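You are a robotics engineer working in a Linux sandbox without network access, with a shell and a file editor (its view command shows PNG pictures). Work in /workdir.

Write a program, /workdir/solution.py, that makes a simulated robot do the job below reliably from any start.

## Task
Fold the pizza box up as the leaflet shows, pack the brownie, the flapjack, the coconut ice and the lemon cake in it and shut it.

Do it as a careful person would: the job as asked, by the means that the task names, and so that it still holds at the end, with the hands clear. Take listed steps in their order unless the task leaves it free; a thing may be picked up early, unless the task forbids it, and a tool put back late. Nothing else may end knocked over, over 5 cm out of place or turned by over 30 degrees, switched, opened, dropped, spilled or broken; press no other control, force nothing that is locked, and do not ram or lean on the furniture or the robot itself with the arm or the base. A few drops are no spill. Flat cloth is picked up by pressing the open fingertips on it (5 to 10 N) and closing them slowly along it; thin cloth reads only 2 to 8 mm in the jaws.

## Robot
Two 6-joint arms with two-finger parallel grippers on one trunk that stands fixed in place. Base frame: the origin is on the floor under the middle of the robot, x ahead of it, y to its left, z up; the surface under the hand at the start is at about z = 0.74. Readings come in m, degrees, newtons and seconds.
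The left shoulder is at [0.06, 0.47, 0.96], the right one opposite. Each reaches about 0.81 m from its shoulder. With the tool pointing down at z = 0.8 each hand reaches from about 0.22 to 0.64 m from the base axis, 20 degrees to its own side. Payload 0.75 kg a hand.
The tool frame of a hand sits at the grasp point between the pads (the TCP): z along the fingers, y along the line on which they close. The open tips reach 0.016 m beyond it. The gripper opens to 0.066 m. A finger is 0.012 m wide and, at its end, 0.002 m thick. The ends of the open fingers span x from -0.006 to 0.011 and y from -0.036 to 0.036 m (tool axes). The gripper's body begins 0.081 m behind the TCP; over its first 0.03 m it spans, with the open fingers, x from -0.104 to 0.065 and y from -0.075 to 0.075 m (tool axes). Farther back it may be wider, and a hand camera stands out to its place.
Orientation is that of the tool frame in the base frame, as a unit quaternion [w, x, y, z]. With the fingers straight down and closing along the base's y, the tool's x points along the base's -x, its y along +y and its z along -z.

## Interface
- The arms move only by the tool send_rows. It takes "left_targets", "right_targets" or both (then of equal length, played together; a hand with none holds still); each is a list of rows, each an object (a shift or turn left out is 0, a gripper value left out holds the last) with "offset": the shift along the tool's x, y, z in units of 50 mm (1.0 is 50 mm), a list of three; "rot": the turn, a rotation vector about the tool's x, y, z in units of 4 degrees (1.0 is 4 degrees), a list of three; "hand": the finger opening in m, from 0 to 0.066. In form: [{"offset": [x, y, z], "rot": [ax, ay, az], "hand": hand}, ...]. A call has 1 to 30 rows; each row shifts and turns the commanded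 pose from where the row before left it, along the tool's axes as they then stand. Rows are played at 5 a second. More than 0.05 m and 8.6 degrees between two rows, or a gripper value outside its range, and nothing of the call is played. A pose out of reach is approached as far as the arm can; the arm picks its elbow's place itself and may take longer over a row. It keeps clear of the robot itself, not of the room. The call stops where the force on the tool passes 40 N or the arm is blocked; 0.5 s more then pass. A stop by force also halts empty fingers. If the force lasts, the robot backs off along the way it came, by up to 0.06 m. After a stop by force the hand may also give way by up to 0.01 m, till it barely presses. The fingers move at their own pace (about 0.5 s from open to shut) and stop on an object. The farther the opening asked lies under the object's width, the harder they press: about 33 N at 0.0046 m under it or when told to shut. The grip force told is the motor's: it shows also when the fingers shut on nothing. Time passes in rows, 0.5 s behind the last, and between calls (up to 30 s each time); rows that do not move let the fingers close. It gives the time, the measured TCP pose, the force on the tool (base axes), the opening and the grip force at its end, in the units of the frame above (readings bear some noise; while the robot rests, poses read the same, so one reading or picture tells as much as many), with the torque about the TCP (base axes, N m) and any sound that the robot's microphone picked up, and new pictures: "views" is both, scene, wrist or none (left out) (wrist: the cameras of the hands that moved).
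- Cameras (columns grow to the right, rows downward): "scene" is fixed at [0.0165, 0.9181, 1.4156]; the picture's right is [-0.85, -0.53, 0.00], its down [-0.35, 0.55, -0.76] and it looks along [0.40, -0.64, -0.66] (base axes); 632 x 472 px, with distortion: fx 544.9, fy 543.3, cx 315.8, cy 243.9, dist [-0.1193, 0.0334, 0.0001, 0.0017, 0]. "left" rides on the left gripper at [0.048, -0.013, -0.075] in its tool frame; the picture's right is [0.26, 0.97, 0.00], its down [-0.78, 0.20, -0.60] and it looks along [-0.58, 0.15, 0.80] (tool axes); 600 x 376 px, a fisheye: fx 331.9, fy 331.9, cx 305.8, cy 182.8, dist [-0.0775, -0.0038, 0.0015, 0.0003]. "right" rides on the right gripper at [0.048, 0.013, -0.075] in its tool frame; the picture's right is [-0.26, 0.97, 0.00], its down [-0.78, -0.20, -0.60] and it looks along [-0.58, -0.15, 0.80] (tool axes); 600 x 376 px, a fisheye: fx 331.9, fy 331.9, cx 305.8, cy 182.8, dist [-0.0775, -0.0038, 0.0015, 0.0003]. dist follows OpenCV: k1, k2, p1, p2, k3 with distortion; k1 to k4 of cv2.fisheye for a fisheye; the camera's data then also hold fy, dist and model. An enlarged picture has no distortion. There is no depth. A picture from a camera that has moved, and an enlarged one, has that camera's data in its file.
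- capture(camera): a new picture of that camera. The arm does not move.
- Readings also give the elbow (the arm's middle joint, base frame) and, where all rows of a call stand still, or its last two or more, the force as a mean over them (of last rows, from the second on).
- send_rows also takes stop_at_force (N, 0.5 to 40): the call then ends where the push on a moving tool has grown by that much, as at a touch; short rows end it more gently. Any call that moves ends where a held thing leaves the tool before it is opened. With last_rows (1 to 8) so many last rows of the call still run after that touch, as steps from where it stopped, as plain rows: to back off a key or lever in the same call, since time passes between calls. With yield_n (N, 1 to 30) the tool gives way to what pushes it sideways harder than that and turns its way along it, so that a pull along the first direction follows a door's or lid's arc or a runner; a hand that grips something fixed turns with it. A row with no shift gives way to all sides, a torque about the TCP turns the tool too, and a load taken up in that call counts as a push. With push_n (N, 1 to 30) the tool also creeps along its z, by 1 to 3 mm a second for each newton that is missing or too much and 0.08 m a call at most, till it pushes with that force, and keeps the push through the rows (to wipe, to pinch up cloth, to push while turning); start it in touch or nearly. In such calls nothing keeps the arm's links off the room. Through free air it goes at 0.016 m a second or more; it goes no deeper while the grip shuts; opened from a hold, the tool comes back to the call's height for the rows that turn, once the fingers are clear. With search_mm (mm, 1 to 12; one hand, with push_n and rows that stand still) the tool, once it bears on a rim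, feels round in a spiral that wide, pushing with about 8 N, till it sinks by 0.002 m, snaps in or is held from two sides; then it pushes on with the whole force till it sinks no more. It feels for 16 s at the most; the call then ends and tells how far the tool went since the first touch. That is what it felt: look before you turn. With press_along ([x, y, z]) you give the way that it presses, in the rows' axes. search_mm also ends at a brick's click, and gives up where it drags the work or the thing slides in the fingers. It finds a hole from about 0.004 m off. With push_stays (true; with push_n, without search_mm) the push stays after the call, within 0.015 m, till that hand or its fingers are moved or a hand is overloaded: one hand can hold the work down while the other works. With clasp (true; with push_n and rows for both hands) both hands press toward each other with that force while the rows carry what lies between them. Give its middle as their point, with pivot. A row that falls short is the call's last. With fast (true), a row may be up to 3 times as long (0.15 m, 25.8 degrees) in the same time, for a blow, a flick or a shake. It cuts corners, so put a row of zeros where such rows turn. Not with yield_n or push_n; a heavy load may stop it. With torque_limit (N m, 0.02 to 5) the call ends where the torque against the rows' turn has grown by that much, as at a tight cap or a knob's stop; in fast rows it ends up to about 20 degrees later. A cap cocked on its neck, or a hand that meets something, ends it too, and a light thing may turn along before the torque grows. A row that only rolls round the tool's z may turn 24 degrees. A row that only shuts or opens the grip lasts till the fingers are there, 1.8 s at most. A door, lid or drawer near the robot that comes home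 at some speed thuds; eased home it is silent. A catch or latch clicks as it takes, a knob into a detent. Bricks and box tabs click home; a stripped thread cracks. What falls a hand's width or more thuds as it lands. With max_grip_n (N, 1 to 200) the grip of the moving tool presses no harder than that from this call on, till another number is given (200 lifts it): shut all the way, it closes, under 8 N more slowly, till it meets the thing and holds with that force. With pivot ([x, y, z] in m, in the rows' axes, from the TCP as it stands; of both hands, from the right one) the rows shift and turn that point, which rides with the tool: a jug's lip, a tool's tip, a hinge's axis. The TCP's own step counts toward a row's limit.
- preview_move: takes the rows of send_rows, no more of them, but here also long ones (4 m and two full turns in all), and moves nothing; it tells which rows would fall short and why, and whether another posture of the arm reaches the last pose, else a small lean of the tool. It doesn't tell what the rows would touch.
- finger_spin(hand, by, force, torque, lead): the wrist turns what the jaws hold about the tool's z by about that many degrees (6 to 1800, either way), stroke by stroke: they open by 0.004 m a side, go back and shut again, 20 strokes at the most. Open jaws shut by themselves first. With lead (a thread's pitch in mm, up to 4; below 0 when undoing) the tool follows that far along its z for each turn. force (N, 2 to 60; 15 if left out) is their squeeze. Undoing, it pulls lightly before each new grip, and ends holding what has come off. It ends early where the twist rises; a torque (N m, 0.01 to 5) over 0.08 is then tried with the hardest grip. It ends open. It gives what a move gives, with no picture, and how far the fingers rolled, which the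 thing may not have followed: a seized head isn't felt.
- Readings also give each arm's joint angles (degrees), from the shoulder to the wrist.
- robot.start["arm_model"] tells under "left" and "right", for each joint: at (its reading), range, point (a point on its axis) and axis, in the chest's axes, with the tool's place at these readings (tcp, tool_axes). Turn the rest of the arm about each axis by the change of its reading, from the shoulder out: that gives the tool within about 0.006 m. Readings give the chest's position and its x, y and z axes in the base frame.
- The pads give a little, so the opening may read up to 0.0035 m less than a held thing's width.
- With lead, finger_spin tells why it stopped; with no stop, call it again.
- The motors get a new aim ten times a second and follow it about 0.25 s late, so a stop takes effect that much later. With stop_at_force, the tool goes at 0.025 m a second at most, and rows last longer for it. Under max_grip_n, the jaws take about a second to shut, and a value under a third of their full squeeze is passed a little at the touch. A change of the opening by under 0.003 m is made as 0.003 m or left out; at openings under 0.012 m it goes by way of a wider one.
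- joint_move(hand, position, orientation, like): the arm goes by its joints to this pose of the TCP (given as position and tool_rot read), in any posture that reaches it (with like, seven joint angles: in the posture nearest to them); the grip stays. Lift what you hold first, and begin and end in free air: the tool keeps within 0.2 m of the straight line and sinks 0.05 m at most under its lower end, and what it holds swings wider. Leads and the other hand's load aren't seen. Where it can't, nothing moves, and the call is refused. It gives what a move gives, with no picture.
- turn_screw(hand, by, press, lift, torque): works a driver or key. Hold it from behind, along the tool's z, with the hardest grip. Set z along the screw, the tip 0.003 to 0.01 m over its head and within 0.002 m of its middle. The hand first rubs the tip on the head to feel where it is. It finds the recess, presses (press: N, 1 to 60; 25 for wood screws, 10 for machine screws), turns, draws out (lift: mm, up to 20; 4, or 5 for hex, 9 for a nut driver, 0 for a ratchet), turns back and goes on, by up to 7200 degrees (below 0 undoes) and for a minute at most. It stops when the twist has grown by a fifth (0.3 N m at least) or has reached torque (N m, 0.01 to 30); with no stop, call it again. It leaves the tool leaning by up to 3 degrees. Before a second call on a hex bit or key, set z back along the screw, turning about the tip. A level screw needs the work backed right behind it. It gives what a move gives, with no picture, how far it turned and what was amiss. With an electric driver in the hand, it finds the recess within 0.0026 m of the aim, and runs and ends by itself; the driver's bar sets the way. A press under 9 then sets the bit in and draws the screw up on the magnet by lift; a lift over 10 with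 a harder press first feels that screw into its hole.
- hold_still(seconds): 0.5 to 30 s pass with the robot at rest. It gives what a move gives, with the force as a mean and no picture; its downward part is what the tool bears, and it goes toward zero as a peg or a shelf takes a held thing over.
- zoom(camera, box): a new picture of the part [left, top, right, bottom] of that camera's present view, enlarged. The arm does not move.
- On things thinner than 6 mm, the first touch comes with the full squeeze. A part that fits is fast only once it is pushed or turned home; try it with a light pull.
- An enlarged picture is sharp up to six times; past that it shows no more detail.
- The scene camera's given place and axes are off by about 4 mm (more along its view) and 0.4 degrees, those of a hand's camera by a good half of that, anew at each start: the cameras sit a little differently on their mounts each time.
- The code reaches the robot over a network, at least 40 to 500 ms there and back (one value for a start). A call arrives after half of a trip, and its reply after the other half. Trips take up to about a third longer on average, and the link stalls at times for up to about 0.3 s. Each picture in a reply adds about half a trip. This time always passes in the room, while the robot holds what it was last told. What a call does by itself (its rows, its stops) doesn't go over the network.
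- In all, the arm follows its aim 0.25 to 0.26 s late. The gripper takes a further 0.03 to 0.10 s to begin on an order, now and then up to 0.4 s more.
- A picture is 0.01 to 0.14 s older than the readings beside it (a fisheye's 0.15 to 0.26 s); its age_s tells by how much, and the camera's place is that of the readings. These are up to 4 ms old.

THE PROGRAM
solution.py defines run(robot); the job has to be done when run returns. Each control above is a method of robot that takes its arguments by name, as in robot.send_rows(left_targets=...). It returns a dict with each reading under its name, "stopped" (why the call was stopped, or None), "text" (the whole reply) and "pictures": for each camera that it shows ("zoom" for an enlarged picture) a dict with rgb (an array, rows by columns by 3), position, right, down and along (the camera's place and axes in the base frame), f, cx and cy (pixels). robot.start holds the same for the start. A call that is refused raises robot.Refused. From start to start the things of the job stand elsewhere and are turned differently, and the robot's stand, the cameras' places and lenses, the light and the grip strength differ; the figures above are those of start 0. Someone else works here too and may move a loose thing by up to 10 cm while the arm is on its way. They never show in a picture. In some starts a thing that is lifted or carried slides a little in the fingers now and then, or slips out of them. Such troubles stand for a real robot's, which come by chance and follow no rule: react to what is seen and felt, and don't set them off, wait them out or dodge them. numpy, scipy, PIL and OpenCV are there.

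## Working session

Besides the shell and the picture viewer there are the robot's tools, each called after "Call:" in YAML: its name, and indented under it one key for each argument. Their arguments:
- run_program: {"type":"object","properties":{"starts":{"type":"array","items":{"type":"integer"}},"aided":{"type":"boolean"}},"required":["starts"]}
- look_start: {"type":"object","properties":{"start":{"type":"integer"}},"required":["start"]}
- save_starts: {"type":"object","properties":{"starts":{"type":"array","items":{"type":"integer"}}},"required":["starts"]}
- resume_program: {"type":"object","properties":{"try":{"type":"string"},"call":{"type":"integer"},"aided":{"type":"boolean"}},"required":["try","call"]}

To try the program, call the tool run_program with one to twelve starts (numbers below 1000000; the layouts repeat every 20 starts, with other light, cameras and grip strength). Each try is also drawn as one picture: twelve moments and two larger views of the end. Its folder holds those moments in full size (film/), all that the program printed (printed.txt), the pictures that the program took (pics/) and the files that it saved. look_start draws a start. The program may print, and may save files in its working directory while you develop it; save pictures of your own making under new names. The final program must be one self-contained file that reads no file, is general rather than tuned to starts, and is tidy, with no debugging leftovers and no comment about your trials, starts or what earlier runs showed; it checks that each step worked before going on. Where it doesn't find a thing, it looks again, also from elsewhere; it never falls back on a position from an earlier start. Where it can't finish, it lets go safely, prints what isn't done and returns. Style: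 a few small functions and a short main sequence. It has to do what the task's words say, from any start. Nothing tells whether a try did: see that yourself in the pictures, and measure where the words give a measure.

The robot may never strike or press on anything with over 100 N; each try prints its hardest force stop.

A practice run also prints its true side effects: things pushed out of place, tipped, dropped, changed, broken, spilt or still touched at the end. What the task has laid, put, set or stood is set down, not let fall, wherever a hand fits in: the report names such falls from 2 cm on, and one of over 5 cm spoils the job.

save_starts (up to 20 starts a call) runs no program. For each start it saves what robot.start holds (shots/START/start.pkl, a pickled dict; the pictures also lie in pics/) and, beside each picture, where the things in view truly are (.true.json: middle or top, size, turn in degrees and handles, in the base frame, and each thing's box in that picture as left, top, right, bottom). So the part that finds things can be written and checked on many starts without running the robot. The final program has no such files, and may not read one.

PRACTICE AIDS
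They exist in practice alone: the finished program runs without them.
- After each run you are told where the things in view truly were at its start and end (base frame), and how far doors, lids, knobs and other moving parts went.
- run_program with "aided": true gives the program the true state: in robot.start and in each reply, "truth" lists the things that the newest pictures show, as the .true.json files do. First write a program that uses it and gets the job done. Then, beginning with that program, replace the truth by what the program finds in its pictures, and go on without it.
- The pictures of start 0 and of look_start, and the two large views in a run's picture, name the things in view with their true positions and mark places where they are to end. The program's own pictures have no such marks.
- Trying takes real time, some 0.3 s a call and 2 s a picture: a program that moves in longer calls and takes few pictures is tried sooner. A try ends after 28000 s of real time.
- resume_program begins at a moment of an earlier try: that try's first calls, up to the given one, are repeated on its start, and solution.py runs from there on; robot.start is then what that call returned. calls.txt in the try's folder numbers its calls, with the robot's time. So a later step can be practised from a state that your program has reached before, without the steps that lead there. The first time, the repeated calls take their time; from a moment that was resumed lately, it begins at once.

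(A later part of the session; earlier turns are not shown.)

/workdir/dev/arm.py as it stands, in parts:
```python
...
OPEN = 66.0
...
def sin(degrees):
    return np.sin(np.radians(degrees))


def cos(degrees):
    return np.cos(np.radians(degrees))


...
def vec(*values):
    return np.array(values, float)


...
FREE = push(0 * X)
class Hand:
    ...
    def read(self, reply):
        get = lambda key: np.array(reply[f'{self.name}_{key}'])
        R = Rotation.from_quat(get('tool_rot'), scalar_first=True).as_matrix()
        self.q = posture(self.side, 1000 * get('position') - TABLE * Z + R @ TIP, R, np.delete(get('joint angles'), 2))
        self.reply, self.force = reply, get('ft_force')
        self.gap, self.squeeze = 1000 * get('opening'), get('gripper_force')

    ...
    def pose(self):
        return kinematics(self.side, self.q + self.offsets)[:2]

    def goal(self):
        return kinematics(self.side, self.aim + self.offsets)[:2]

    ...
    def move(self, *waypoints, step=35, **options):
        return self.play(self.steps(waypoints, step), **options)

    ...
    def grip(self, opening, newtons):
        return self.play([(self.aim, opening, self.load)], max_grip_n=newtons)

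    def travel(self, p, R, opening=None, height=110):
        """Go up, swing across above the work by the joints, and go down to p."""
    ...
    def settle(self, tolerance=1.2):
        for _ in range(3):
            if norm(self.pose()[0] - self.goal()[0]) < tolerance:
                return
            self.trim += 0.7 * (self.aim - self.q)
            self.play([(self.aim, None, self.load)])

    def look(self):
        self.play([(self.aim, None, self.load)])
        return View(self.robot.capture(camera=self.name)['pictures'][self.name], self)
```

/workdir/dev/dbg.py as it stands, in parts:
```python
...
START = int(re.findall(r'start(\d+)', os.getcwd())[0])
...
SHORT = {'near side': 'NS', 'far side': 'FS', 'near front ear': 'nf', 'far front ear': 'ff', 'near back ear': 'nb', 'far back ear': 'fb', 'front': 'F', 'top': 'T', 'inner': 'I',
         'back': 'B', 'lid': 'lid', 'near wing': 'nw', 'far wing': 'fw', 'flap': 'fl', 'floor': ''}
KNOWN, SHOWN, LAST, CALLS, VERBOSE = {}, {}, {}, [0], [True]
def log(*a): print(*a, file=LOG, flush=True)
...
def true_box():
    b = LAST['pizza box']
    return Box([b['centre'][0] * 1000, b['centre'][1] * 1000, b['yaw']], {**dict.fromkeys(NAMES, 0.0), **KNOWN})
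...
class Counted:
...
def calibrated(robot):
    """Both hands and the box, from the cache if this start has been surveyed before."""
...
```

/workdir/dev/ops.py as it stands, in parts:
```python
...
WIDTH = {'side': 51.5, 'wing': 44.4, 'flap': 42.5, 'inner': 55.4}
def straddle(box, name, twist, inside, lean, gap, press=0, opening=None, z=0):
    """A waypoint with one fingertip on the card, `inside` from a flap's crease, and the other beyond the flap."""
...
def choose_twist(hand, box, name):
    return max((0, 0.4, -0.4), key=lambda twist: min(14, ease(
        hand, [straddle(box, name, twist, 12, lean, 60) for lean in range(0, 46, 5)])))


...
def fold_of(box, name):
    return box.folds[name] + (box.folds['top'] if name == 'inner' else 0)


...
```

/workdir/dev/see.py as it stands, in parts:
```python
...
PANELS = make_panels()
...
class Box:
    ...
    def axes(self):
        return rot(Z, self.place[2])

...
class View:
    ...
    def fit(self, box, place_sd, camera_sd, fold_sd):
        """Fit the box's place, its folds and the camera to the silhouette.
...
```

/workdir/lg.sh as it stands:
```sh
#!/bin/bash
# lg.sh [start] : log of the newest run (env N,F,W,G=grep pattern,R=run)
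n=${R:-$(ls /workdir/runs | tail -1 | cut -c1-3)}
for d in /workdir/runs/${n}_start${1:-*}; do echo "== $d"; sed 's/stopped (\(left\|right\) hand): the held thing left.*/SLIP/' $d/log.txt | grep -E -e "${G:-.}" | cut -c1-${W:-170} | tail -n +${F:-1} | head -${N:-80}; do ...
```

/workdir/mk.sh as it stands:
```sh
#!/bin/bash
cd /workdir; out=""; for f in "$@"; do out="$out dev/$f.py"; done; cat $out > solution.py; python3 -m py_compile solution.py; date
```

View /workdir/tmp/a.png

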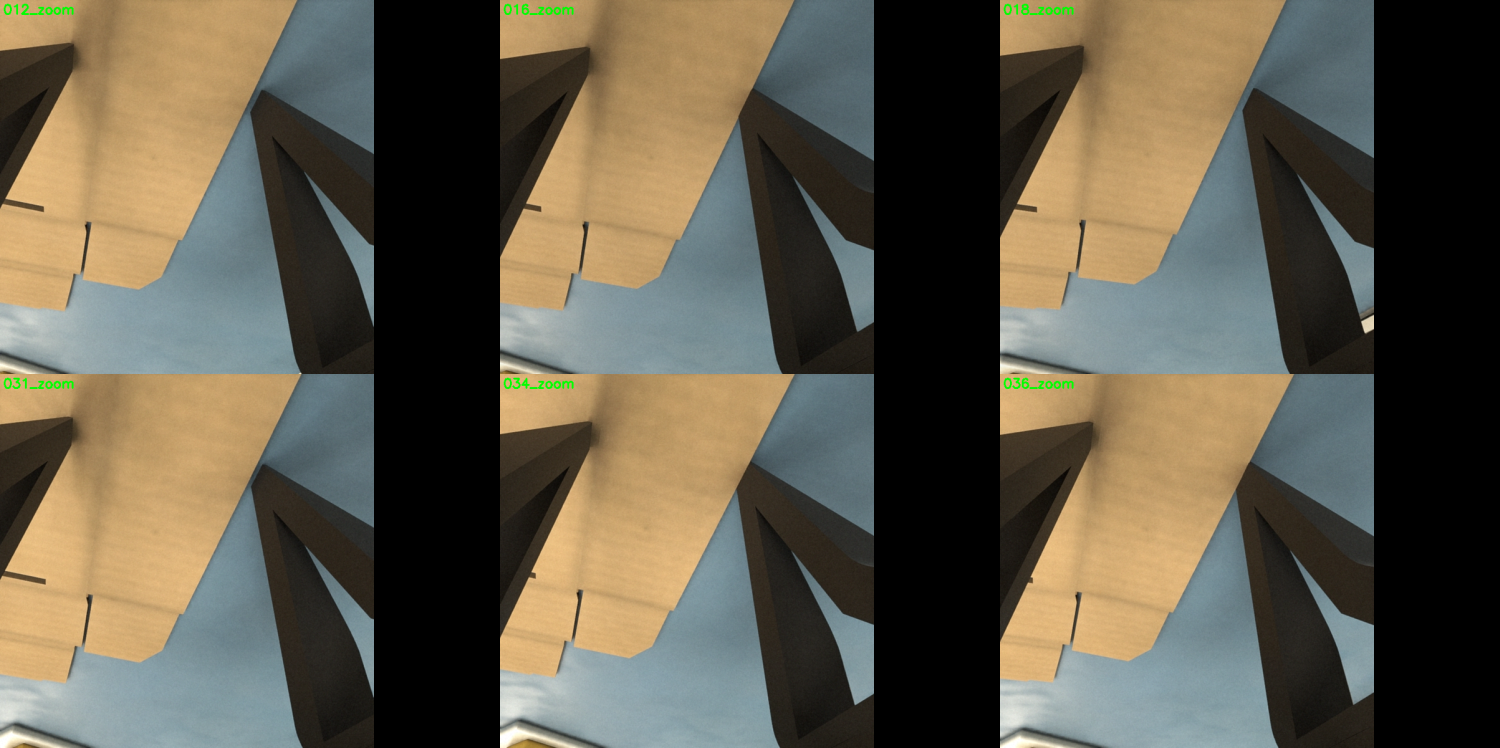

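```bash
cd /workdir && cat > dev/e1.py <<'EOF'
PRESS, GRIP, DRAG = 19, 11, 0.3
def locate(box, hand):
    view = hand.look()
    box.folds.update(KNOWN)
    seen, nudge, cov, support = view.fit(box, (8, 3), (0.5, 0.15), {})
    t = true_box().place
    box.place = seen.place if support > 40 and abs(seen.place - t).max() < 5 else t
    log('  seen', seen.place - t, 'n', support, {SHORT[k]: round(v) for k, v in KNOWN.items() if abs(v) > 1})
def run(robot):
    global DRAG
    robot = Counted(robot)
    hand, right, box = calibrated(robot)
    for name, P, drag, G in {18: [('near side', 27, 0, 15), ('far side', 27, 0, 15), ('far wing', 27, 0, 15), ('flap', 27, 0, 15)],
                             78: [('near side', 27, .2, 12), ('far side', 27, .2, 12), ('far wing', 27, .2, 12), ('inner', 27, .2, 12)]}[START]:
        log('---', name, P, drag, G); DRAG = drag
        VERBOSE[0] = False
        twist = choose_twist(hand, box, name)
        hand.travel(*straddle(box, name, twist, 20, 0, OPEN, z=120)[:3]); locate(box, hand)
        width, rest = WIDTH[name.split()[-1]], fold_of(box, name)
        inside = 62.5 - width * cos(rest)
        at = lambda *pose, **more: straddle(box, name, twist, inside, *pose, **more)
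        angle = lambda lean: lean + np.degrees(np.arcsin(min(0.9, sin(rest) + inside / width * sin(lean))))
        gap = lambda lean: inside * cos(lean) + width * cos(angle(lean) - lean) - 2
        _, cr, out, _ = PANELS['top' if name == 'inner' else name]
        e = box.axes() @ vec(cos(out), sin(out), 0)
        share = lambda: 0.5 + (1000 * np.array(hand.reply['left_moment']) @ np.cross(Z, e) + 16 * hand.force @ e) / (hand.gap * max(hand.force[2], 5))
        th = lambda: fold_of(true_box(), name)
        def tell():
            p, R = hand.pose(); n = R[:, 1] * np.sign(R[:, 1] @ e); c = true_box().at(*cr)
            A, O = p - n * hand.gap / 2 - c, p + n * hand.gap / 2 - c
            log(f'l{np.degrees(np.arcsin(n[2])):.1f} th{th():.0f} g{hand.gap:.1f}/{hand.squeeze:.0f} A{A @ e:.0f},{A[2]:.1f} O{O @ e:.0f},{O[2]:.1f} F{hand.force @ e:.0f},{hand.force[2]:.0f} s{share():.2f} P{press:.0f}')
        low, press = -3.8, 19
        hand.move(at(low, OPEN, z=10), max_grip_n=G); hand.settle()
        hand.move(at(low, OPEN), at(low, OPEN, press))
        while share() < 0.55 and low < 1:
            low += 0.5; press += 0.6 * (P - hand.force[2])
            hand.move(at(low, OPEN, press))
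        tell()
        hand.move(at(low, gap(0), press, gap(0) - 10)); hand.grip(gap(0) - 10, G); tell()
        for lean in (low, 1, 4, 7, 10, 14, 18, 24, 30, 37, 45):
            press += 0.7 * (P - hand.force[2])
            ok = hand.move(at(lean, gap(lean), press, gap(lean) - 10))
            if lean in (1, 7, 14, 30, 45) or th() < lean - 4 or not ok: tell()
            if th() < lean - 4 or not ok: break
        p, R = hand.goal()
        hand.move((p + 5 * Z, R, OPEN, FREE), (p - 45 * R[:, 2], R, OPEN, FREE))
EOF
./mk.sh arm see cal ops dbg e1
```

```text
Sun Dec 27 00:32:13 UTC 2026
```

Call:
run_program:
  starts: [18,78]
  aided: true

```text
start 18: the program ran to its end; ended at 68 s after 69 calls; force stops 1, the hardest at 40 N; side effects: none; picture: runs/025_start18/film.png
truly, at the start (base frame, m): pizza box middle [0.392, 0.191, 0.741], turned 3.0 degrees; brownie middle [0.499, -0.299, 0.759], turned -117.0 degrees; pizza box inside top [0.392, 0.192, 0.743], turned 3.0 degrees; flapjack middle [0.537, -0.222, 0.759], turned -115.0 degrees; coconut ice middle [0.409, -0.255, 0.759], turned -113.0 degrees; lemon cake middle [0.448, -0.178, 0.759], turned -116.0 degrees; pizza box left front ear middle [0.285, 0.068, 0.741], turned to -0.0 degrees (shut 90.0, open 0.0); square cake slab middle [0.473, -0.238, 0.744], turned -116.0 degrees; pizza box front wall middle [0.397, 0.074, 0.741], turned to -0.0 degrees (shut 90.0, open 0.0); pizza box wall top middle [0.398, 0.045, 0.741], turned to -0.0 degrees (shut 90.0, open 0.0); pizza box left side middle [0.28, 0.186, 0.741], turned to 0.0 degrees (shut 90.0, open 0.0); pizza box inner wall middle [0.399, 0.016, 0.741], turned to 0.0 degrees (shut 90.0, open 0.0); pizza box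 right front ear middle [0.509, 0.078, 0.741], turned to -0.0 degrees (shut 90.0, open 0.0); pizza box left back ear middle [0.275, 0.302, 0.741], turned to 0.0 degrees (shut 90.0, open 0.0); pizza box right side middle [0.504, 0.196, 0.741], turned to 0.0 degrees (shut 90.0, open 0.0); pizza box back wall middle [0.386, 0.308, 0.741], turned to -0.0 degrees (shut 90.0, open 0.0)
truly, at the end (base frame, m): pizza box middle [0.381, 0.187, 0.742], turned 3.0 degrees; brownie middle [0.499, -0.299, 0.759], turned -117.0 degrees; pizza box inside top [0.381, 0.189, 0.743], turned 3.0 degrees; flapjack middle [0.537, -0.222, 0.759], turned -115.0 degrees; pizza box lid flap middle [0.364, 0.524, 0.742], turned to 0.3 degrees (shut 90.0, open 0.0); pizza box lid middle [0.37, 0.416, 0.741], turned to 0.1 degrees (shut 90.0, open 0.0); pizza box right lid wing middle [0.471, 0.425, 0.742], turned to 0.3 degrees (shut 90.0, open 0.0); pizza box left lid wing middle [0.268, 0.415, 0.742], turned to 0.2 degrees (shut 90.0, open 0.0); pizza box back wall middle [0.375, 0.304, 0.742], turned to -0.2 degrees (shut 90.0, open 0.0); pizza box right back ear middle [0.487, 0.31, 0.742], turned to 0.3 degrees (shut 90.0, open 0.0); pizza box left back ear middle [0.263, 0.298, 0.742], turned to 0.3 degrees (shut 90.0, open 0.0); square cake slab middle [0.473, -0.238, 0.744], turned -116.0 degrees; pizza box right side middle [0.493, 0.193, 0.742], turned to 0.1 degrees (shut 90.0, open 0.0); pizza box left side middle [0.269, 0.182, 0.742], turned to 0.3 degrees (shut 90.0, open 0.0); pizza box front wall middle [0.387, 0.07, 0.742], turned to 0.1 degrees (shut 90.0, open 0.0)
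truly, parts that move: pizza box left front ear turns from 90 (shut) to 0 (open) degrees: -0 at the start, -0 to -0 on the way, 0 at the end; pizza box front wall turns from 90 (shut) to 0 (open) degrees: -0 at the start, -0 to 0.1 on the way, 0.1 at the end; pizza box wall top turns from 90 (shut) to 0 (open) degrees: -0 at the start, -0 to -0 on the way, -0 at the end; pizza box left side turns from 90 (shut) to 0 (open) degrees: 0 at the start, 0 to 14 on the way, 0.3 at the end; pizza box inner wall turns from 90 (shut) to 0 (open) degrees: 0 at the start, 0 to 0 on the way, -0 at the end; pizza box right front ear turns from 90 (shut) to 0 (open) degrees: -0 at the start, -0 to 0.1 on the way, 0.1 at the end; pizza box left back ear turns from 90 (shut) to 0 (open) degrees: 0 at the start, 0 to 0.3 on the way, 0.3 at the end; pizza box right side turns from 90 (shut) to 0 (open) degrees: 0 at the start, 0 to 10.5 on the way, 0.1 at the end

start 78: the program ran to its end; ended at 102 s after 92 calls; force stops 2, the hardest at 45 N; side effects: none; picture: runs/025_start78/film.png
truly, at the start (base frame, m): pizza box middle [0.392, 0.191, 0.741], turned 3.0 degrees; brownie middle [0.499, -0.299, 0.759], turned -117.0 degrees; pizza box inside top [0.392, 0.192, 0.743], turned 3.0 degrees; flapjack middle [0.537, -0.222, 0.759], turned -115.0 degrees; coconut ice middle [0.409, -0.255, 0.759], turned -113.0 degrees; lemon cake middle [0.448, -0.178, 0.759], turned -116.0 degrees; square cake slab middle [0.473, -0.238, 0.744], turned -116.0 degrees; pizza box left front ear middle [0.285, 0.068, 0.741], turned to -0.0 degrees (shut 90.0, open 0.0); pizza box wall top middle [0.398, 0.045, 0.741], turned to -0.0 degrees (shut 90.0, open 0.0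); pizza box inner wall middle [0.399, 0.016, 0.741], turned to 0.0 degrees (shut 90.0, open 0.0); pizza box front wall middle [0.397, 0.074, 0.741], turned to -0.0 degrees (shut 90.0, open 0.0); pizza box left side middle [0.28, 0.186, 0.741], turned to 0.0 degrees (shut 90.0, open 0.0); pizza box right front ear middle [0.509, 0.078, 0.741], turned to -0.0 degrees (shut 90.0, open 0.0); pizza box left back ear middle [0.275, 0.302, 0.741], turned to 0.0 degrees (shut 90.0, open 0.0); pizza box right side middle [0.504, 0.196, 0.741], turned to 0.0 degrees (shut 90.0, open 0.0); pizza box back wall middle [0.386, 0.308, 0.741], turned to -0.0 degrees (shut 90.0, open 0.0)
truly, at the end (base frame, m): pizza box middle [0.393, 0.187, 0.742], turned 2.0 degrees; brownie middle [0.499, -0.299, 0.759], turned -117.0 degrees; pizza box inside top [0.393, 0.188, 0.743], turned 2.0 degrees; flapjack middle [0.537, -0.222, 0.759], turned -115.0 degrees; coconut ice middle [0.409, -0.255, 0.759], turned -113.0 degrees; lemon cake middle [0.448, -0.178, 0.759], turned -116.0 degrees; pizza box wall top middle [0.397, 0.041, 0.742], turned to 1.3 degrees (shut 90.0, open 0.0); pizza box inner wall middle [0.398, 0.012, 0.742], turned to 0.4 degrees (shut 90.0, open 0.0); pizza box front wall middle [0.397, 0.069, 0.742], turned to -0.0 degrees (shut 90.0, open 0.0); pizza box right front ear middle [0.508, 0.072, 0.743], turned to 0.2 degrees (shut 90.0, open 0.0); pizza box left front ear middle [0.286, 0.066, 0.749], turned to -0.0 degrees (shut 90.0, open 0.0); pizza box right side middle [0.505, 0.19, 0.743], turned to 3.7 degrees (shut 90.0, open 0.0); pizza box left side middle [0.282, 0.184, 0.749], turned to 16.0 degrees (shut 90.0, open 0.0); pizza box back wall middle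 [0.39, 0.304, 0.742], turned to -0.0 degrees (shut 90.0, open 0.0); pizza box right back ear middle [0.502, 0.306, 0.743], turned to 0.0 degrees (shut 90.0, open 0.0); pizza box left back ear middle [0.279, 0.3, 0.748], turned to -0.1 degrees (shut 90.0, open 0.0)
truly, parts that move: pizza box left front ear turns from 90 (shut) to 0 (open) degrees: -0 at the start, -0 to -0 on the way, -0 at the end; pizza box wall top turns from 90 (shut) to 0 (open) degrees: -0 at the start, -0.1 to 12.7 on the way, 1.3 at the end; pizza box inner wall turns from 90 (shut) to 0 (open) degrees: 0 at the start, 0 to 13.2 on the way, 0.4 at the end; pizza box front wall turns from 90 (shut) to 0 (open) degrees: -0 at the start, -0.2 to 0.4 on the way, -0 at the end; pizza box left side turns from 90 (shut) to 0 (open) degrees: 0 at the start, 0 to 39.7 on the way, 16 at the end; pizza box right front ear turns from 90 (shut) to 0 (open) degrees: -0 at the start, -0 to 0.2 on the way, 0.2 at the end; pizza box left back ear turns from 90 (shut) to 0 (open) degrees: 0 at the start, -0.1 to 0.1 on the way, -0.1 at the end; pizza box right side turns from 90 (shut) to 0 (open) degrees: 0 at the start, 0 to 18.9 on the way, 3.7 at the end
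```

```bash
cd /workdir && ./lg.sh
```

```text
== /workdir/runs/025_start18
--- near side 27 0 15
  seen [ 1.2  0.2 -0.2] n 124 {}
l-2.5 th0 g65.5/0 A-10,4.3 O55,1.5 F3,28 s0.63 P18
l-2.4 th0 g59.2/15 A-10,4.1 O49,1.6 F4,26 s1.07 P18
l1.5 th5 g59.2/15 A-10,4.0 O49,5.6 F5,24 s1.11 P19
l7.4 th12 g58.8/14 A-10,4.2 O48,11.9 F6,26 s1.13 P20
l13.4 th0 g51.8/0 A-10,4.2 O40,16.3 F5,25 s0.96 P23
--- far side 27 0 15
  seen [1.7 0.8 0.1] n 118 {}
l-1.8 th0 g66.1/1 A-6,3.9 O60,1.9 F0,18 s1.08 P21
l-1.5 th1 g55.3/12 A-3,3.9 O52,2.5 F-0,12 s1.16 P21
l2.5 th6 g55.3/11 A-3,4.0 O52,6.4 F0,27 s1.12 P33
l7.6 th10 g54.9/10 A-3,4.2 O51,11.5 F4,26 s1.13 P34
l9.7 th0 g50.0/0 A-3,4.2 O46,12.7 F3,28 s1.03 P35
--- far wing 27 0 15
  seen [ 0.8  1.9 -0.1] n 166 {}
l-2.2 th0 g65.1/0 A-14,2.8 O51,0.3 F3,18 s0.91 P22
l-2.2 th1 g53.6/8 A-10,3.1 O44,1.1 F3,11 s0.95 P22
l1.6 th6 g53.6/8 A-10,3.0 O44,4.5 F5,26 s1.10 P35
l7.6 th13 g52.8/7 A-9,3.3 O43,10.3 F7,26 s1.18 P37
l9.8 th0 g49.0/0 A-10,3.1 O39,11.5 F5,27 s1.03 P38
--- flap 27 0 15
  seen [ 0.2  2.  -0.1] n 56 {}
l-2.4 th0 g64.8/0 A-16,2.7 O49,0.0 F-3,25 s0.71 P19
l-2.4 th0 g59.8/15 A-16,2.6 O43,0.1 F0,22 s1.03 P19
l1.6 th6 g59.8/15 A-17,2.7 O43,4.3 F-2,20 s1.11 P24
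l7.5 th14 g59.2/13 A-17,3.0 O42,10.7 F1,22 s1.11 P29
l9.9 th0 g49.7/0 A-16,2.9 O33,11.4 F-0,22 s1.03 P32
== /workdir/runs/025_start78
--- near side 27 0.2 12
  seen [ 0.8 -1.1 -0.4] n 160 {}
l-1.9 th0 g64.8/0 A-10,3.8 O54,1.7 F11,26 s1.07 P14
l-1.9 th0 g60.5/10 A-11,4.0 O50,2.0 F9,23 s0.98 P14
l0.5 th3 g60.5/10 A-11,4.2 O50,4.8 F10,27 s1.08 P20
l6.2 th10 g60.1/10 A-11,4.2 O49,10.7 F12,26 s1.05 P22
l12.0 th17 g59.5/10 A-11,4.3 O47,16.6 F9,26 s1.03 P23
l25.2 th33 g58.0/10 A-11,4.6 O41,29.2 F11,28 s0.95 P25
l38.6 th16 g44.3/0 A-11,4.6 O23,32.2 F5,27 s0.75 P22
--- far side 27 0.2 12
  seen [ 1.7 -1.6  0.2] n 121 {'NS': 16}
l-2.3 th0 g66.0/0 A-9,4.1 O57,1.5 F9,14 s0.57 P25
l-2.4 th0 g58.6/11 A-7,4.4 O51,1.9 F9,12 s0.73 P25
l1.1 th4 g57.7/9 A-7,4.1 O51,5.1 F14,25 s1.17 P40
l5.3 th9 g57.7/10 A-7,4.2 O51,9.5 F16,28 s1.16 P42
l10.7 th15 g57.3/10 A-7,4.5 O49,15.2 F12,29 s1.05 P40
l19.1 th4 g51.2/0 A-6,4.9 O42,21.7 F13,26 s0.99 P38
--- far wing 27 0.2 12
  seen [ 0.8  0.7 -0.2] n 192 {'NS': 16, 'FS': 4}
l-1.9 th0 g65.1/0 A-18,2.8 O48,0.6 F7,20 s1.07 P28
l-2.1 th0 g62.9/10 A-18,3.1 O45,0.8 F9,20 s1.13 P28
l1.2 th5 g62.9/10 A-18,3.0 O45,4.3 F12,24 s1.16 P35
l6.5 th13 g62.3/10 A-18,3.3 O44,10.4 F14,29 s1.12 P38
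l8.3 th0 g49.0/0 A-20,3.1 O28,10.2 F6,33 s1.05 P37
--- inner 27 0.2 12
  seen [ 0.2 -0.9 -0.3] n 90 {'NS': 16, 'FS': 4}
l-2.0 th1 g65.7/0 A-3,4.4 O62,2.1 F11,26 s0.89 P33
l-2.0 th1 g59.2/9 A-4,4.5 O56,2.4 F12,27 s1.10 P33
l-0.5 th3 g58.9/11 A-3,4.4 O55,3.9 F13,27 s1.10 P33
l4.7 th9 g58.9/9 A-4,4.4 O55,9.2 F11,28 s1.09 P33
l10.5 th16 g58.6/10 A-3,5.0 O54,15.6 F10,29 s1.05 P32
l25.5 th1 g46.8/0 A-3,5.3 O39,25.5 F4,30 s0.93 P29
```

```bash
cd /workdir && cat > dev/e1.py <<'EOF'
PRESS, GRIP, DRAG = 19, 11, 0
def locate(box, hand):
    view = hand.look()
    box.folds.update(KNOWN)
    seen, nudge, cov, support = view.fit(box, (8, 3), (0.5, 0.15), {})
    t = true_box().place
    box.place = seen.place if support > 40 and abs(seen.place - t).max() < 5 else t
def run(robot):
    robot = Counted(robot)
    hand, right, box = calibrated(robot)
    G = {18: 5, 38: 7, 78: 9}[START]
    for name in ('near side', 'far side', 'far wing', 'near wing', 'flap', 'inner'):
        VERBOSE[0] = False
        twist, P = 0, 18
        hand.travel(*straddle(box, name, twist, 20, 0, OPEN, z=120)[:3]); locate(box, hand)
        width, rest = WIDTH[name.split()[-1]], fold_of(box, name)
        inside = 62 - width * cos(rest)
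        at = lambda *pose, **more: straddle(box, name, twist, inside, *pose, **more)
        angle = lambda lean: lean + np.degrees(np.arcsin(min(0.9, sin(rest) + inside / width * sin(lean))))
        gap = lambda lean: inside * cos(lean) + width * cos(angle(lean) - lean) - 1
        _, cr, out, _ = PANELS['top' if name == 'inner' else name]
        e = box.axes() @ vec(cos(out), sin(out), 0)
        share = lambda: 0.5 + (1000 * np.array(hand.reply['left_moment']) @ np.cross(Z, e) + 16 * hand.force @ e) / (hand.gap * max(hand.force[2], 5))
        th = lambda: fold_of(true_box(), name)
        out = [name]
        def tell():
            p, R = hand.pose(); n = R[:, 1] * np.sign(R[:, 1] @ e); c = true_box().at(*cr)
            A, O = p - n * hand.gap / 2 - c, p + n * hand.gap / 2 - c
            out.append(f'|l{np.degrees(np.arcsin(n[2])):.1f} th{th():.0f} g{hand.gap:.1f}/{hand.squeeze:.0f} F{hand.force @ e:.0f},{hand.force[2]:.0f}')
        low, press = -4, 16
        hand.move(at(low, OPEN, z=10), max_grip_n=G); hand.settle()
        hand.move(at(low, OPEN), at(low, OPEN, press))
        while share() < 0.6 and low < 1:
            low += 0.4; press += 0.6 * (P - hand.force[2])
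            hand.move(at(low, OPEN, press))
        out.append(f's{share():.1f}')
        hand.move(at(low, gap(0), press, gap(0) - 10)); hand.grip(gap(0) - 10, G); tell()
        for lean in (2, 8, 13, 20):
            press += 0.7 * (P - hand.force[2])
            ok = hand.move(at(lean, gap(lean), press, gap(lean) - 10))
            tell()
            if th() < lean - 4 or not ok: break
        p, R = hand.goal()
        hand.move((p + 5 * Z, R, OPEN, FREE), (p - 45 * R[:, 2], R, OPEN, FREE))
        log(*out, f'=> {th():.1f}')
EOF
./mk.sh arm see cal ops dbg e1
```

```text
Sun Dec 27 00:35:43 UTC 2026
```

Call:
run_program:
  starts: [18,38,78]
  aided: true

```text
start 18: the program ran to its end; ended at 98 s after 93 calls; force stops 0; side effects: none; picture: runs/026_start18/film.png
truly, at the start (base frame, m): pizza box middle [0.392, 0.191, 0.741], turned 3.0 degrees; brownie middle [0.499, -0.299, 0.759], turned -117.0 degrees; pizza box inside top [0.392, 0.192, 0.743], turned 3.0 degrees; flapjack middle [0.537, -0.222, 0.759], turned -115.0 degrees; coconut ice middle [0.409, -0.255, 0.759], turned -113.0 degrees; lemon cake middle [0.448, -0.178, 0.759], turned -116.0 degrees; pizza box left front ear middle [0.285, 0.068, 0.741], turned to -0.0 degrees (shut 90.0, open 0.0); square cake slab middle [0.473, -0.238, 0.744], turned -116.0 degrees; pizza box front wall middle [0.397, 0.074, 0.741], turned to -0.0 degrees (shut 90.0, open 0.0); pizza box wall top middle [0.398, 0.045, 0.741], turned to -0.0 degrees (shut 90.0, open 0.0); pizza box left side middle [0.28, 0.186, 0.741], turned to 0.0 degrees (shut 90.0, open 0.0); pizza box inner wall middle [0.399, 0.016, 0.741], turned to 0.0 degrees (shut 90.0, open 0.0); pizza box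 right front ear middle [0.509, 0.078, 0.741], turned to -0.0 degrees (shut 90.0, open 0.0); pizza box left back ear middle [0.275, 0.302, 0.741], turned to 0.0 degrees (shut 90.0, open 0.0); pizza box right side middle [0.504, 0.196, 0.741], turned to 0.0 degrees (shut 90.0, open 0.0); pizza box back wall middle [0.386, 0.308, 0.741], turned to -0.0 degrees (shut 90.0, open 0.0)
truly, at the end (base frame, m): pizza box middle [0.389, 0.195, 0.742], turned 3.0 degrees; brownie middle [0.499, -0.299, 0.759], turned -117.0 degrees; pizza box inside top [0.388, 0.197, 0.743], turned 3.0 degrees; flapjack middle [0.537, -0.222, 0.759], turned -115.0 degrees; coconut ice middle [0.409, -0.255, 0.759], turned -113.0 degrees; lemon cake middle [0.448, -0.178, 0.759], turned -116.0 degrees; pizza box wall top middle [0.396, 0.049, 0.742], turned to 1.0 degrees (shut 90.0, open 0.0); pizza box inner wall middle [0.397, 0.021, 0.742], turned to -0.4 degrees (shut 90.0, open 0.0); pizza box front wall middle [0.394, 0.078, 0.742], turned to -0.0 degrees (shut 90.0, open 0.0); pizza box right front ear middle [0.506, 0.084, 0.742], turned to 0.0 degrees (shut 90.0, open 0.0); pizza box left front ear middle [0.283, 0.073, 0.742], turned to 0.1 degrees (shut 90.0, open 0.0); pizza box right side middle [0.501, 0.201, 0.742], turned to 0.4 degrees (shut 90.0, open 0.0); pizza box left side middle [0.277, 0.19, 0.742], turned to 0.2 degrees (shut 90.0, open 0.0); pizza box back wall middle [0.383, 0.313, 0.742], turned to -0.0 degrees (shut 90.0, open 0.0); pizza box right back ear middle [0.495, 0.318, 0.742], turned to 0.1 degrees (shut 90.0, open 0.0); pizza box left back ear middle [0.271, 0.307, 0.742], turned to 0.2 degrees (shut 90.0, open 0.0)
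truly, parts that move: pizza box left front ear turns from 90 (shut) to 0 (open) degrees: -0 at the start, -0 to 0.2 on the way, 0.1 at the end; pizza box front wall turns from 90 (shut) to 0 (open) degrees: -0 at the start, -0.1 to 0.1 on the way, -0 at the end; pizza box wall top turns from 90 (shut) to 0 (open) degrees: -0 at the start, -0 to 8.5 on the way, 1 at the end; pizza box left side turns from 90 (shut) to 0 (open) degrees: 0 at the start, 0 to 12.3 on the way, 0.2 at the end; pizza box inner wall turns from 90 (shut) to 0 (open) degrees: 0 at the start, -0.4 to 7.9 on the way, -0.4 at the end; pizza box right front ear turns from 90 (shut) to 0 (open) degrees: -0 at the start, -0 to -0 on the way, 0 at the end; pizza box left back ear turns from 90 (shut) to 0 (open) degrees: 0 at the start, 0 to 0.2 on the way, 0.2 at the end; pizza box right side turns from 90 (shut) to 0 (open) degrees: 0 at the start, 0 to 5.5 on the way, 0.4 at the end

start 38: the program ran to its end; ended at 98 s after 100 calls; force stops 1, the hardest at 44 N; side effects: none; picture: runs/026_start38/film.png
truly, at the start (base frame, m): pizza box middle [0.392, 0.191, 0.741], turned 3.0 degrees; brownie middle [0.499, -0.299, 0.759], turned -117.0 degrees; pizza box inside top [0.392, 0.192, 0.743], turned 3.0 degrees; flapjack middle [0.537, -0.222, 0.759], turned -115.0 degrees; coconut ice middle [0.409, -0.255, 0.759], turned -113.0 degrees; lemon cake middle [0.448, -0.178, 0.759], turned -116.0 degrees; pizza box front wall middle [0.397, 0.074, 0.741], turned to -0.0 degrees (shut 90.0, open 0.0); pizza box left front ear middle [0.285, 0.068, 0.741], turned to -0.0 degrees (shut 90.0, open 0.0); pizza box wall top middle [0.398, 0.045, 0.741], turned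 to -0.0 degrees (shut 90.0, open 0.0); pizza box inner wall middle [0.399, 0.016, 0.741], turned to 0.0 degrees (shut 90.0, open 0.0); pizza box left side middle [0.28, 0.186, 0.741], turned to 0.0 degrees (shut 90.0, open 0.0); pizza box right front ear middle [0.509, 0.078, 0.741], turned to -0.0 degrees (shut 90.0, open 0.0); pizza box right side middle [0.504, 0.196, 0.741], turned to 0.0 degrees (shut 90.0, open 0.0); pizza box back wall middle [0.386, 0.308, 0.741], turned to -0.0 degrees (shut 90.0, open 0.0); pizza box left back ear middle [0.275, 0.302, 0.741], turned to 0.0 degrees (shut 90.0, open 0.0); square cake slab middle [0.473, -0.238, 0.744], turned -116.0 degrees
truly, at the end (base frame, m): pizza box middle [0.389, 0.192, 0.742], turned 3.0 degrees; brownie middle [0.499, -0.299, 0.759], turned -117.0 degrees; pizza box inside top [0.389, 0.193, 0.743], turned 3.0 degrees; flapjack middle [0.537, -0.222, 0.759], turned -115.0 degrees; coconut ice middle [0.409, -0.255, 0.759], turned -113.0 degrees; lemon cake middle [0.448, -0.178, 0.759], turned -116.0 degrees; pizza box wall top middle [0.398, 0.046, 0.742], turned to 1.2 degrees (shut 90.0, open 0.0); pizza box inner wall middle [0.399, 0.017, 0.742], turned to -0.1 degrees (shut 90.0, open 0.0); pizza box front wall middle [0.396, 0.075, 0.742], turned to 0.0 degrees (shut 90.0, open 0.0); pizza box right front ear middle [0.508, 0.081, 0.742], turned to 0.1 degrees (shut 90.0, open 0.0); pizza box left front ear middle [0.284, 0.068, 0.742], turned to 0.1 degrees (shut 90.0, open 0.0); pizza box right side middle [0.501, 0.198, 0.742], turned to 0.3 degrees (shut 90.0, open 0.0); pizza box left side middle [0.277, 0.185, 0.742], turned to 0.1 degrees (shut 90.0, open 0.0); pizza box back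 wall middle [0.382, 0.309, 0.742], turned to -0.0 degrees (shut 90.0, open 0.0); square cake slab middle [0.473, -0.238, 0.744], turned -116.0 degrees; pizza box right back ear middle [0.494, 0.315, 0.742], turned to 0.1 degrees (shut 90.0, open 0.0)
truly, parts that move: pizza box front wall turns from 90 (shut) to 0 (open) degrees: -0 at the start, -0.1 to 0.1 on the way, 0 at the end; pizza box left front ear turns from 90 (shut) to 0 (open) degrees: -0 at the start, -0 to 0.1 on the way, 0.1 at the end; pizza box wall top turns from 90 (shut) to 0 (open) degrees: -0 at the start, -0 to 8.2 on the way, 1.2 at the end; pizza box inner wall turns from 90 (shut) to 0 (open) degrees: 0 at the start, -0.1 to 7.6 on the way, -0.1 at the end; pizza box left side turns from 90 (shut) to 0 (open) degrees: 0 at the start, 0 to 5.7 on the way, 0.1 at the end; pizza box right front ear turns from 90 (shut) to 0 (open) degrees: -0 at the start, -0 to 0.1 on the way, 0.1 at the end; pizza box right side turns from 90 (shut) to 0 (open) degrees: 0 at the start, 0 to 5.4 on the way, 0.3 at the end; pizza box back wall turns from 90 (shut) to 0 (open) degrees: -0 at the start, -0.3 to 0.1 on the way, -0 at the end

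start 78: the program ran to its end; ended at 104 s after 99 calls; force stops 0; side effects: none; picture: runs/026_start78/film.png
truly, at the start (base frame, m): pizza box middle [0.392, 0.191, 0.741], turned 3.0 degrees; brownie middle [0.499, -0.299, 0.759], turned -117.0 degrees; pizza box inside top [0.392, 0.192, 0.743], turned 3.0 degrees; flapjack middle [0.537, -0.222, 0.759], turned -115.0 degrees; coconut ice middle [0.409, -0.255, 0.759], turned -113.0 degrees; lemon cake middle [0.448, -0.178, 0.759], turned -116.0 degrees; square cake slab middle [0.473, -0.238, 0.744], turned -116.0 degrees; pizza box left front ear middle [0.285, 0.068, 0.741], turned to -0.0 degrees (shut 90.0, open 0.0); pizza box wall top middle [0.398, 0.045, 0.741], turned to -0.0 degrees (shut 90.0, open 0.0); pizza box inner wall middle [0.399, 0.016, 0.741], turned to 0.0 degrees (shut 90.0, open 0.0); pizza box front wall middle [0.397, 0.074, 0.741], turned to -0.0 degrees (shut 90.0, open 0.0); pizza box left side middle [0.28, 0.186, 0.741], turned to 0.0 degrees (shut 90.0, open 0.0); pizza box right front ear middle [0.509, 0.078, 0.741], turned to -0.0 degrees (shut 90.0, open 0.0); pizza box left back ear middle [0.275, 0.302, 0.741], turned to 0.0 degrees (shut 90.0, open 0.0); pizza box right side middle [0.504, 0.196, 0.741], turned to 0.0 degrees (shut 90.0, open 0.0); pizza box back wall middle [0.386, 0.308, 0.741], turned to -0.0 degrees (shut 90.0, open 0.0)
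truly, at the end (base frame, m): pizza box middle [0.393, 0.197, 0.742], turned 1.0 degrees; brownie middle [0.499, -0.299, 0.759], turned -117.0 degrees; pizza box inside top [0.393, 0.199, 0.743], turned 1.0 degrees; flapjack middle [0.537, -0.222, 0.759], turned -115.0 degrees; coconut ice middle [0.409, -0.255, 0.759], turned -113.0 degrees; lemon cake middle [0.448, -0.178, 0.759], turned -116.0 degrees; pizza box wall top middle [0.396, 0.051, 0.742], turned to 1.2 degrees (shut 90.0, open 0.0); pizza box inner wall middle [0.397, 0.022, 0.742], turned to -0.4 degrees (shut 90.0, open 0.0); pizza box front wall middle [0.395, 0.08, 0.742], turned to -0.0 degrees (shut 90.0, open 0.0); pizza box right front ear middle [0.507, 0.082, 0.742], turned to 0.1 degrees (shut 90.0, open 0.0); pizza box left front ear middle [0.283, 0.077, 0.742], turned to 0.1 degrees (shut 90.0, open 0.0); pizza box right side middle [0.505, 0.199, 0.742], turned to 0.7 degrees (shut 90.0, open 0.0); pizza box left side middle [0.281, 0.194, 0.742], turned to 0.2 degrees (shut 90.0, open 0.0); pizza box back wall middle [0.39, 0.314, 0.742], turned to -0.0 degrees (shut 90.0, open 0.0); square cake slab middle [0.473, -0.238, 0.744], turned -116.0 degrees; pizza box right back ear middle [0.502, 0.316, 0.742], turned to 0.3 degrees (shut 90.0, open 0.0)
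truly, parts that move: pizza box left front ear turns from 90 (shut) to 0 (open) degrees: -0 at the start, -0 to 0.1 on the way, 0.1 at the end; pizza box wall top turns from 90 (shut) to 0 (open) degrees: -0 at the start, -0 to 8.1 on the way, 1.2 at the end; pizza box inner wall turns from 90 (shut) to 0 (open) degrees: 0 at the start, -0.5 to 7.9 on the way, -0.4 at the end; pizza box front wall turns from 90 (shut) to 0 (open) degrees: -0 at the start, -0.1 to 0.1 on the way, -0 at the end; pizza box left side turns from 90 (shut) to 0 (open) degrees: 0 at the start, 0 to 12.3 on the way, 0.2 at the end; pizza box right front ear turns from 90 (shut) to 0 (open) degrees: -0 at the start, -0 to 0.1 on the way, 0.1 at the end; pizza box left back ear turns from 90 (shut) to 0 (open) degrees: 0 at the start, 0 to 0.5 on the way, 0.3 at the end; pizza box right side turns from 90 (shut) to 0 (open) degrees: 0 at the start, 0 to 0.8 on the way, 0.7 at the end
```

```bash
cd /workdir && W=220 G='=>' ./lg.sh
```

```text
== /workdir/runs/026_start18
near side s1.0 |l-2.2 th0 g59.8/7 F5,14 |l2.6 th6 g59.8/6 F4,16 |l8.1 th12 g59.5/5 F4,19 |l13.1 th0 g52.2/0 F3,14 => 0.2
far side s1.1 |l-2.0 th0 g58.8/6 F2,11 |l2.5 th6 g58.4/5 F2,14 |l7.7 th0 g50.8/0 F-3,17 => 0.5
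far wing s1.3 |l-2.4 th0 g61.9/5 F4,7 |l2.1 th6 g61.6/5 F8,12 |l7.4 th0 g52.2/0 F3,18 => 0.4
near wing s0.9 |l-2.6 th0 g59.8/5 F5,17 |l2.0 th7 g59.8/5 F4,16 |l8.1 th0 g51.8/1 F-1,6 => 0.3
flap s1.1 |l-1.9 th1 g60.2/5 F1,11 |l2.3 th6 g59.8/5 F-1,14 |l8.0 th0 g52.2/0 F-1,6 => 0.5
inner s1.1 |l-1.9 th1 g59.8/6 F3,15 |l2.3 th5 g59.5/5 F4,15 |l7.5 th11 g59.2/4 F5,15 |l12.2 th16 g59.2/3 F7,17 |l17.9 th0 g52.2/0 F6,19 => 0.6
== /workdir/runs/026_start38
near side s1.1 |l-2.2 th0 g58.1/7 F4,16 |l2.7 th6 g57.9/6 F5,17 |l8.7 th0 g52.4/0 F1,10 => 0.1
far side s1.2 |l-1.7 th0 g57.0/8 F1,10 |l2.9 th5 g56.8/8 F3,14 |l7.9 th0 g50.7/0 F2,16 => 0.3
far wing s1.1 |l-2.0 th0 g60.5/9 F4,10 |l2.7 th7 g60.3/9 F5,16 |l8.0 th12 g60.1/9 F7,14 |l11.9 th0 g51.0/0 F5,17 => 0.6
near wing s1.1 |l-2.3 th0 g59.6/6 F1,9 |l1.9 th6 g59.4/6 F1,18 |l7.9 th0 g52.5/1 F-3,11 => 0.4
flap s1.0 |l-2.1 th0 g59.8/6 F-1,12 |l2.4 th6 g59.6/6 F-1,13 |l8.2 th0 g51.4/0 F-2,12 => 0.4
inner s1.2 |l-2.1 th1 g59.6/7 F1,14 |l2.0 th5 g59.4/6 F3,16 |l7.3 th11 g59.1/5 F3,17 |l11.7 th16 g58.8/4 F5,16 |l17.5 th1 g49.0/0 F0,21 => 1.1
== /workdir/runs/026_start78
near side s1.1 |l-1.8 th0 g61.7/7 F6,17 |l2.2 th5 g61.4/7 F6,21 |l8.1 th12 g61.1/5 F6,16 |l12.6 th0 g53.9/0 F3,12 => 0.2
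far side s1.2 |l-1.6 th0 g60.1/6 F-1,13 |l2.7 th1 g52.1/1 F-3,16 |l7.7 th1 g51.5/0 F1,16 => 0.8
far wing s0.8 |l-2.0 th0 g59.8/8 F2,13 |l2.4 th7 g59.8/8 F3,14 |l7.9 th0 g54.2/0 F-0,17 => 0.3
near wing s1.0 |l-2.1 th0 g62.0/6 F3,17 |l2.0 th6 g61.7/9 F3,13 |l7.8 th0 g51.2/1 F-2,6 => 0.3
flap s1.0 |l-2.0 th0 g58.3/8 F-2,12 |l2.6 th7 g58.0/8 F-0,12 |l8.1 th0 g51.8/0 F-1,10 => 0.3
inner s1.2 |l-1.9 th0 g58.6/9 F3,11 |l2.6 th6 g58.3/8 F5,16 |l7.9 th12 g58.3/8 F6,16 |l12.0 th16 g58.0/7 F7,17 |l17.6 th0 g49.9/0 F5,19 => 0.8
```

```bash
cd /workdir && python3 - <<'EOF'
s=open('dev/e1.py').read()
s=s.replace("G = {18: 5, 38: 7, 78: 9}[START]","G = {18: 11, 38: 13, 78: 11}[START]").replace("twist, P = 0, 18","twist, P = 0, 26")
s=s.replace("low, press = -4, 16","low, press = -3.6, 20")
s=s.replace("while share() < 0.6 and low < 1:\n            low += 0.4; press += 0.6 * (P - hand.force[2])","while (share() < 0.55 or hand.force[2] < P - 5) and low < 1:\n            low += 0.3 * (share() < 0.55); press += 0.7 * (P - hand.force[2])")
s=s.replace("""        for lean in (2, 8, 13, 20):
            press += 0.7 * (P - hand.force[2])
            ok = hand.move(at(lean, gap(lean), press, gap(lean) - 10))
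            tell()
            if th() < lean - 4 or not ok: break
""","""        for lean in (1, 4, 6.5, 9, 11, 13, 16, 20) if START != 78 else (1, 4, 6):
            press += 0.7 * (P - hand.force[2])
            ok = hand.move(at(lean, gap(lean), press, gap(lean) - 10))
            if th() < lean - 4 or not ok: out.append('POP'); break
            del out[3:]; tell()
        if START == 78:
            for _ in range(1 + ('wing' in name)): robot.hold_still(seconds=30)
            hand.move(at(lean, gap(lean), press, gap(lean) - 10)); tell()
""")
s=s.replace("('near side', 'far side', 'far wing', 'near wing', 'flap', 'inner'):","('near side', 'far side', 'far wing', 'near wing', 'flap', 'inner')[:3 if START == 78 else 6]:")
open('dev/e1.py','w').write(s)
EOF
./mk.sh arm see cal ops dbg e1
```

```text
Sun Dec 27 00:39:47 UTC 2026
```

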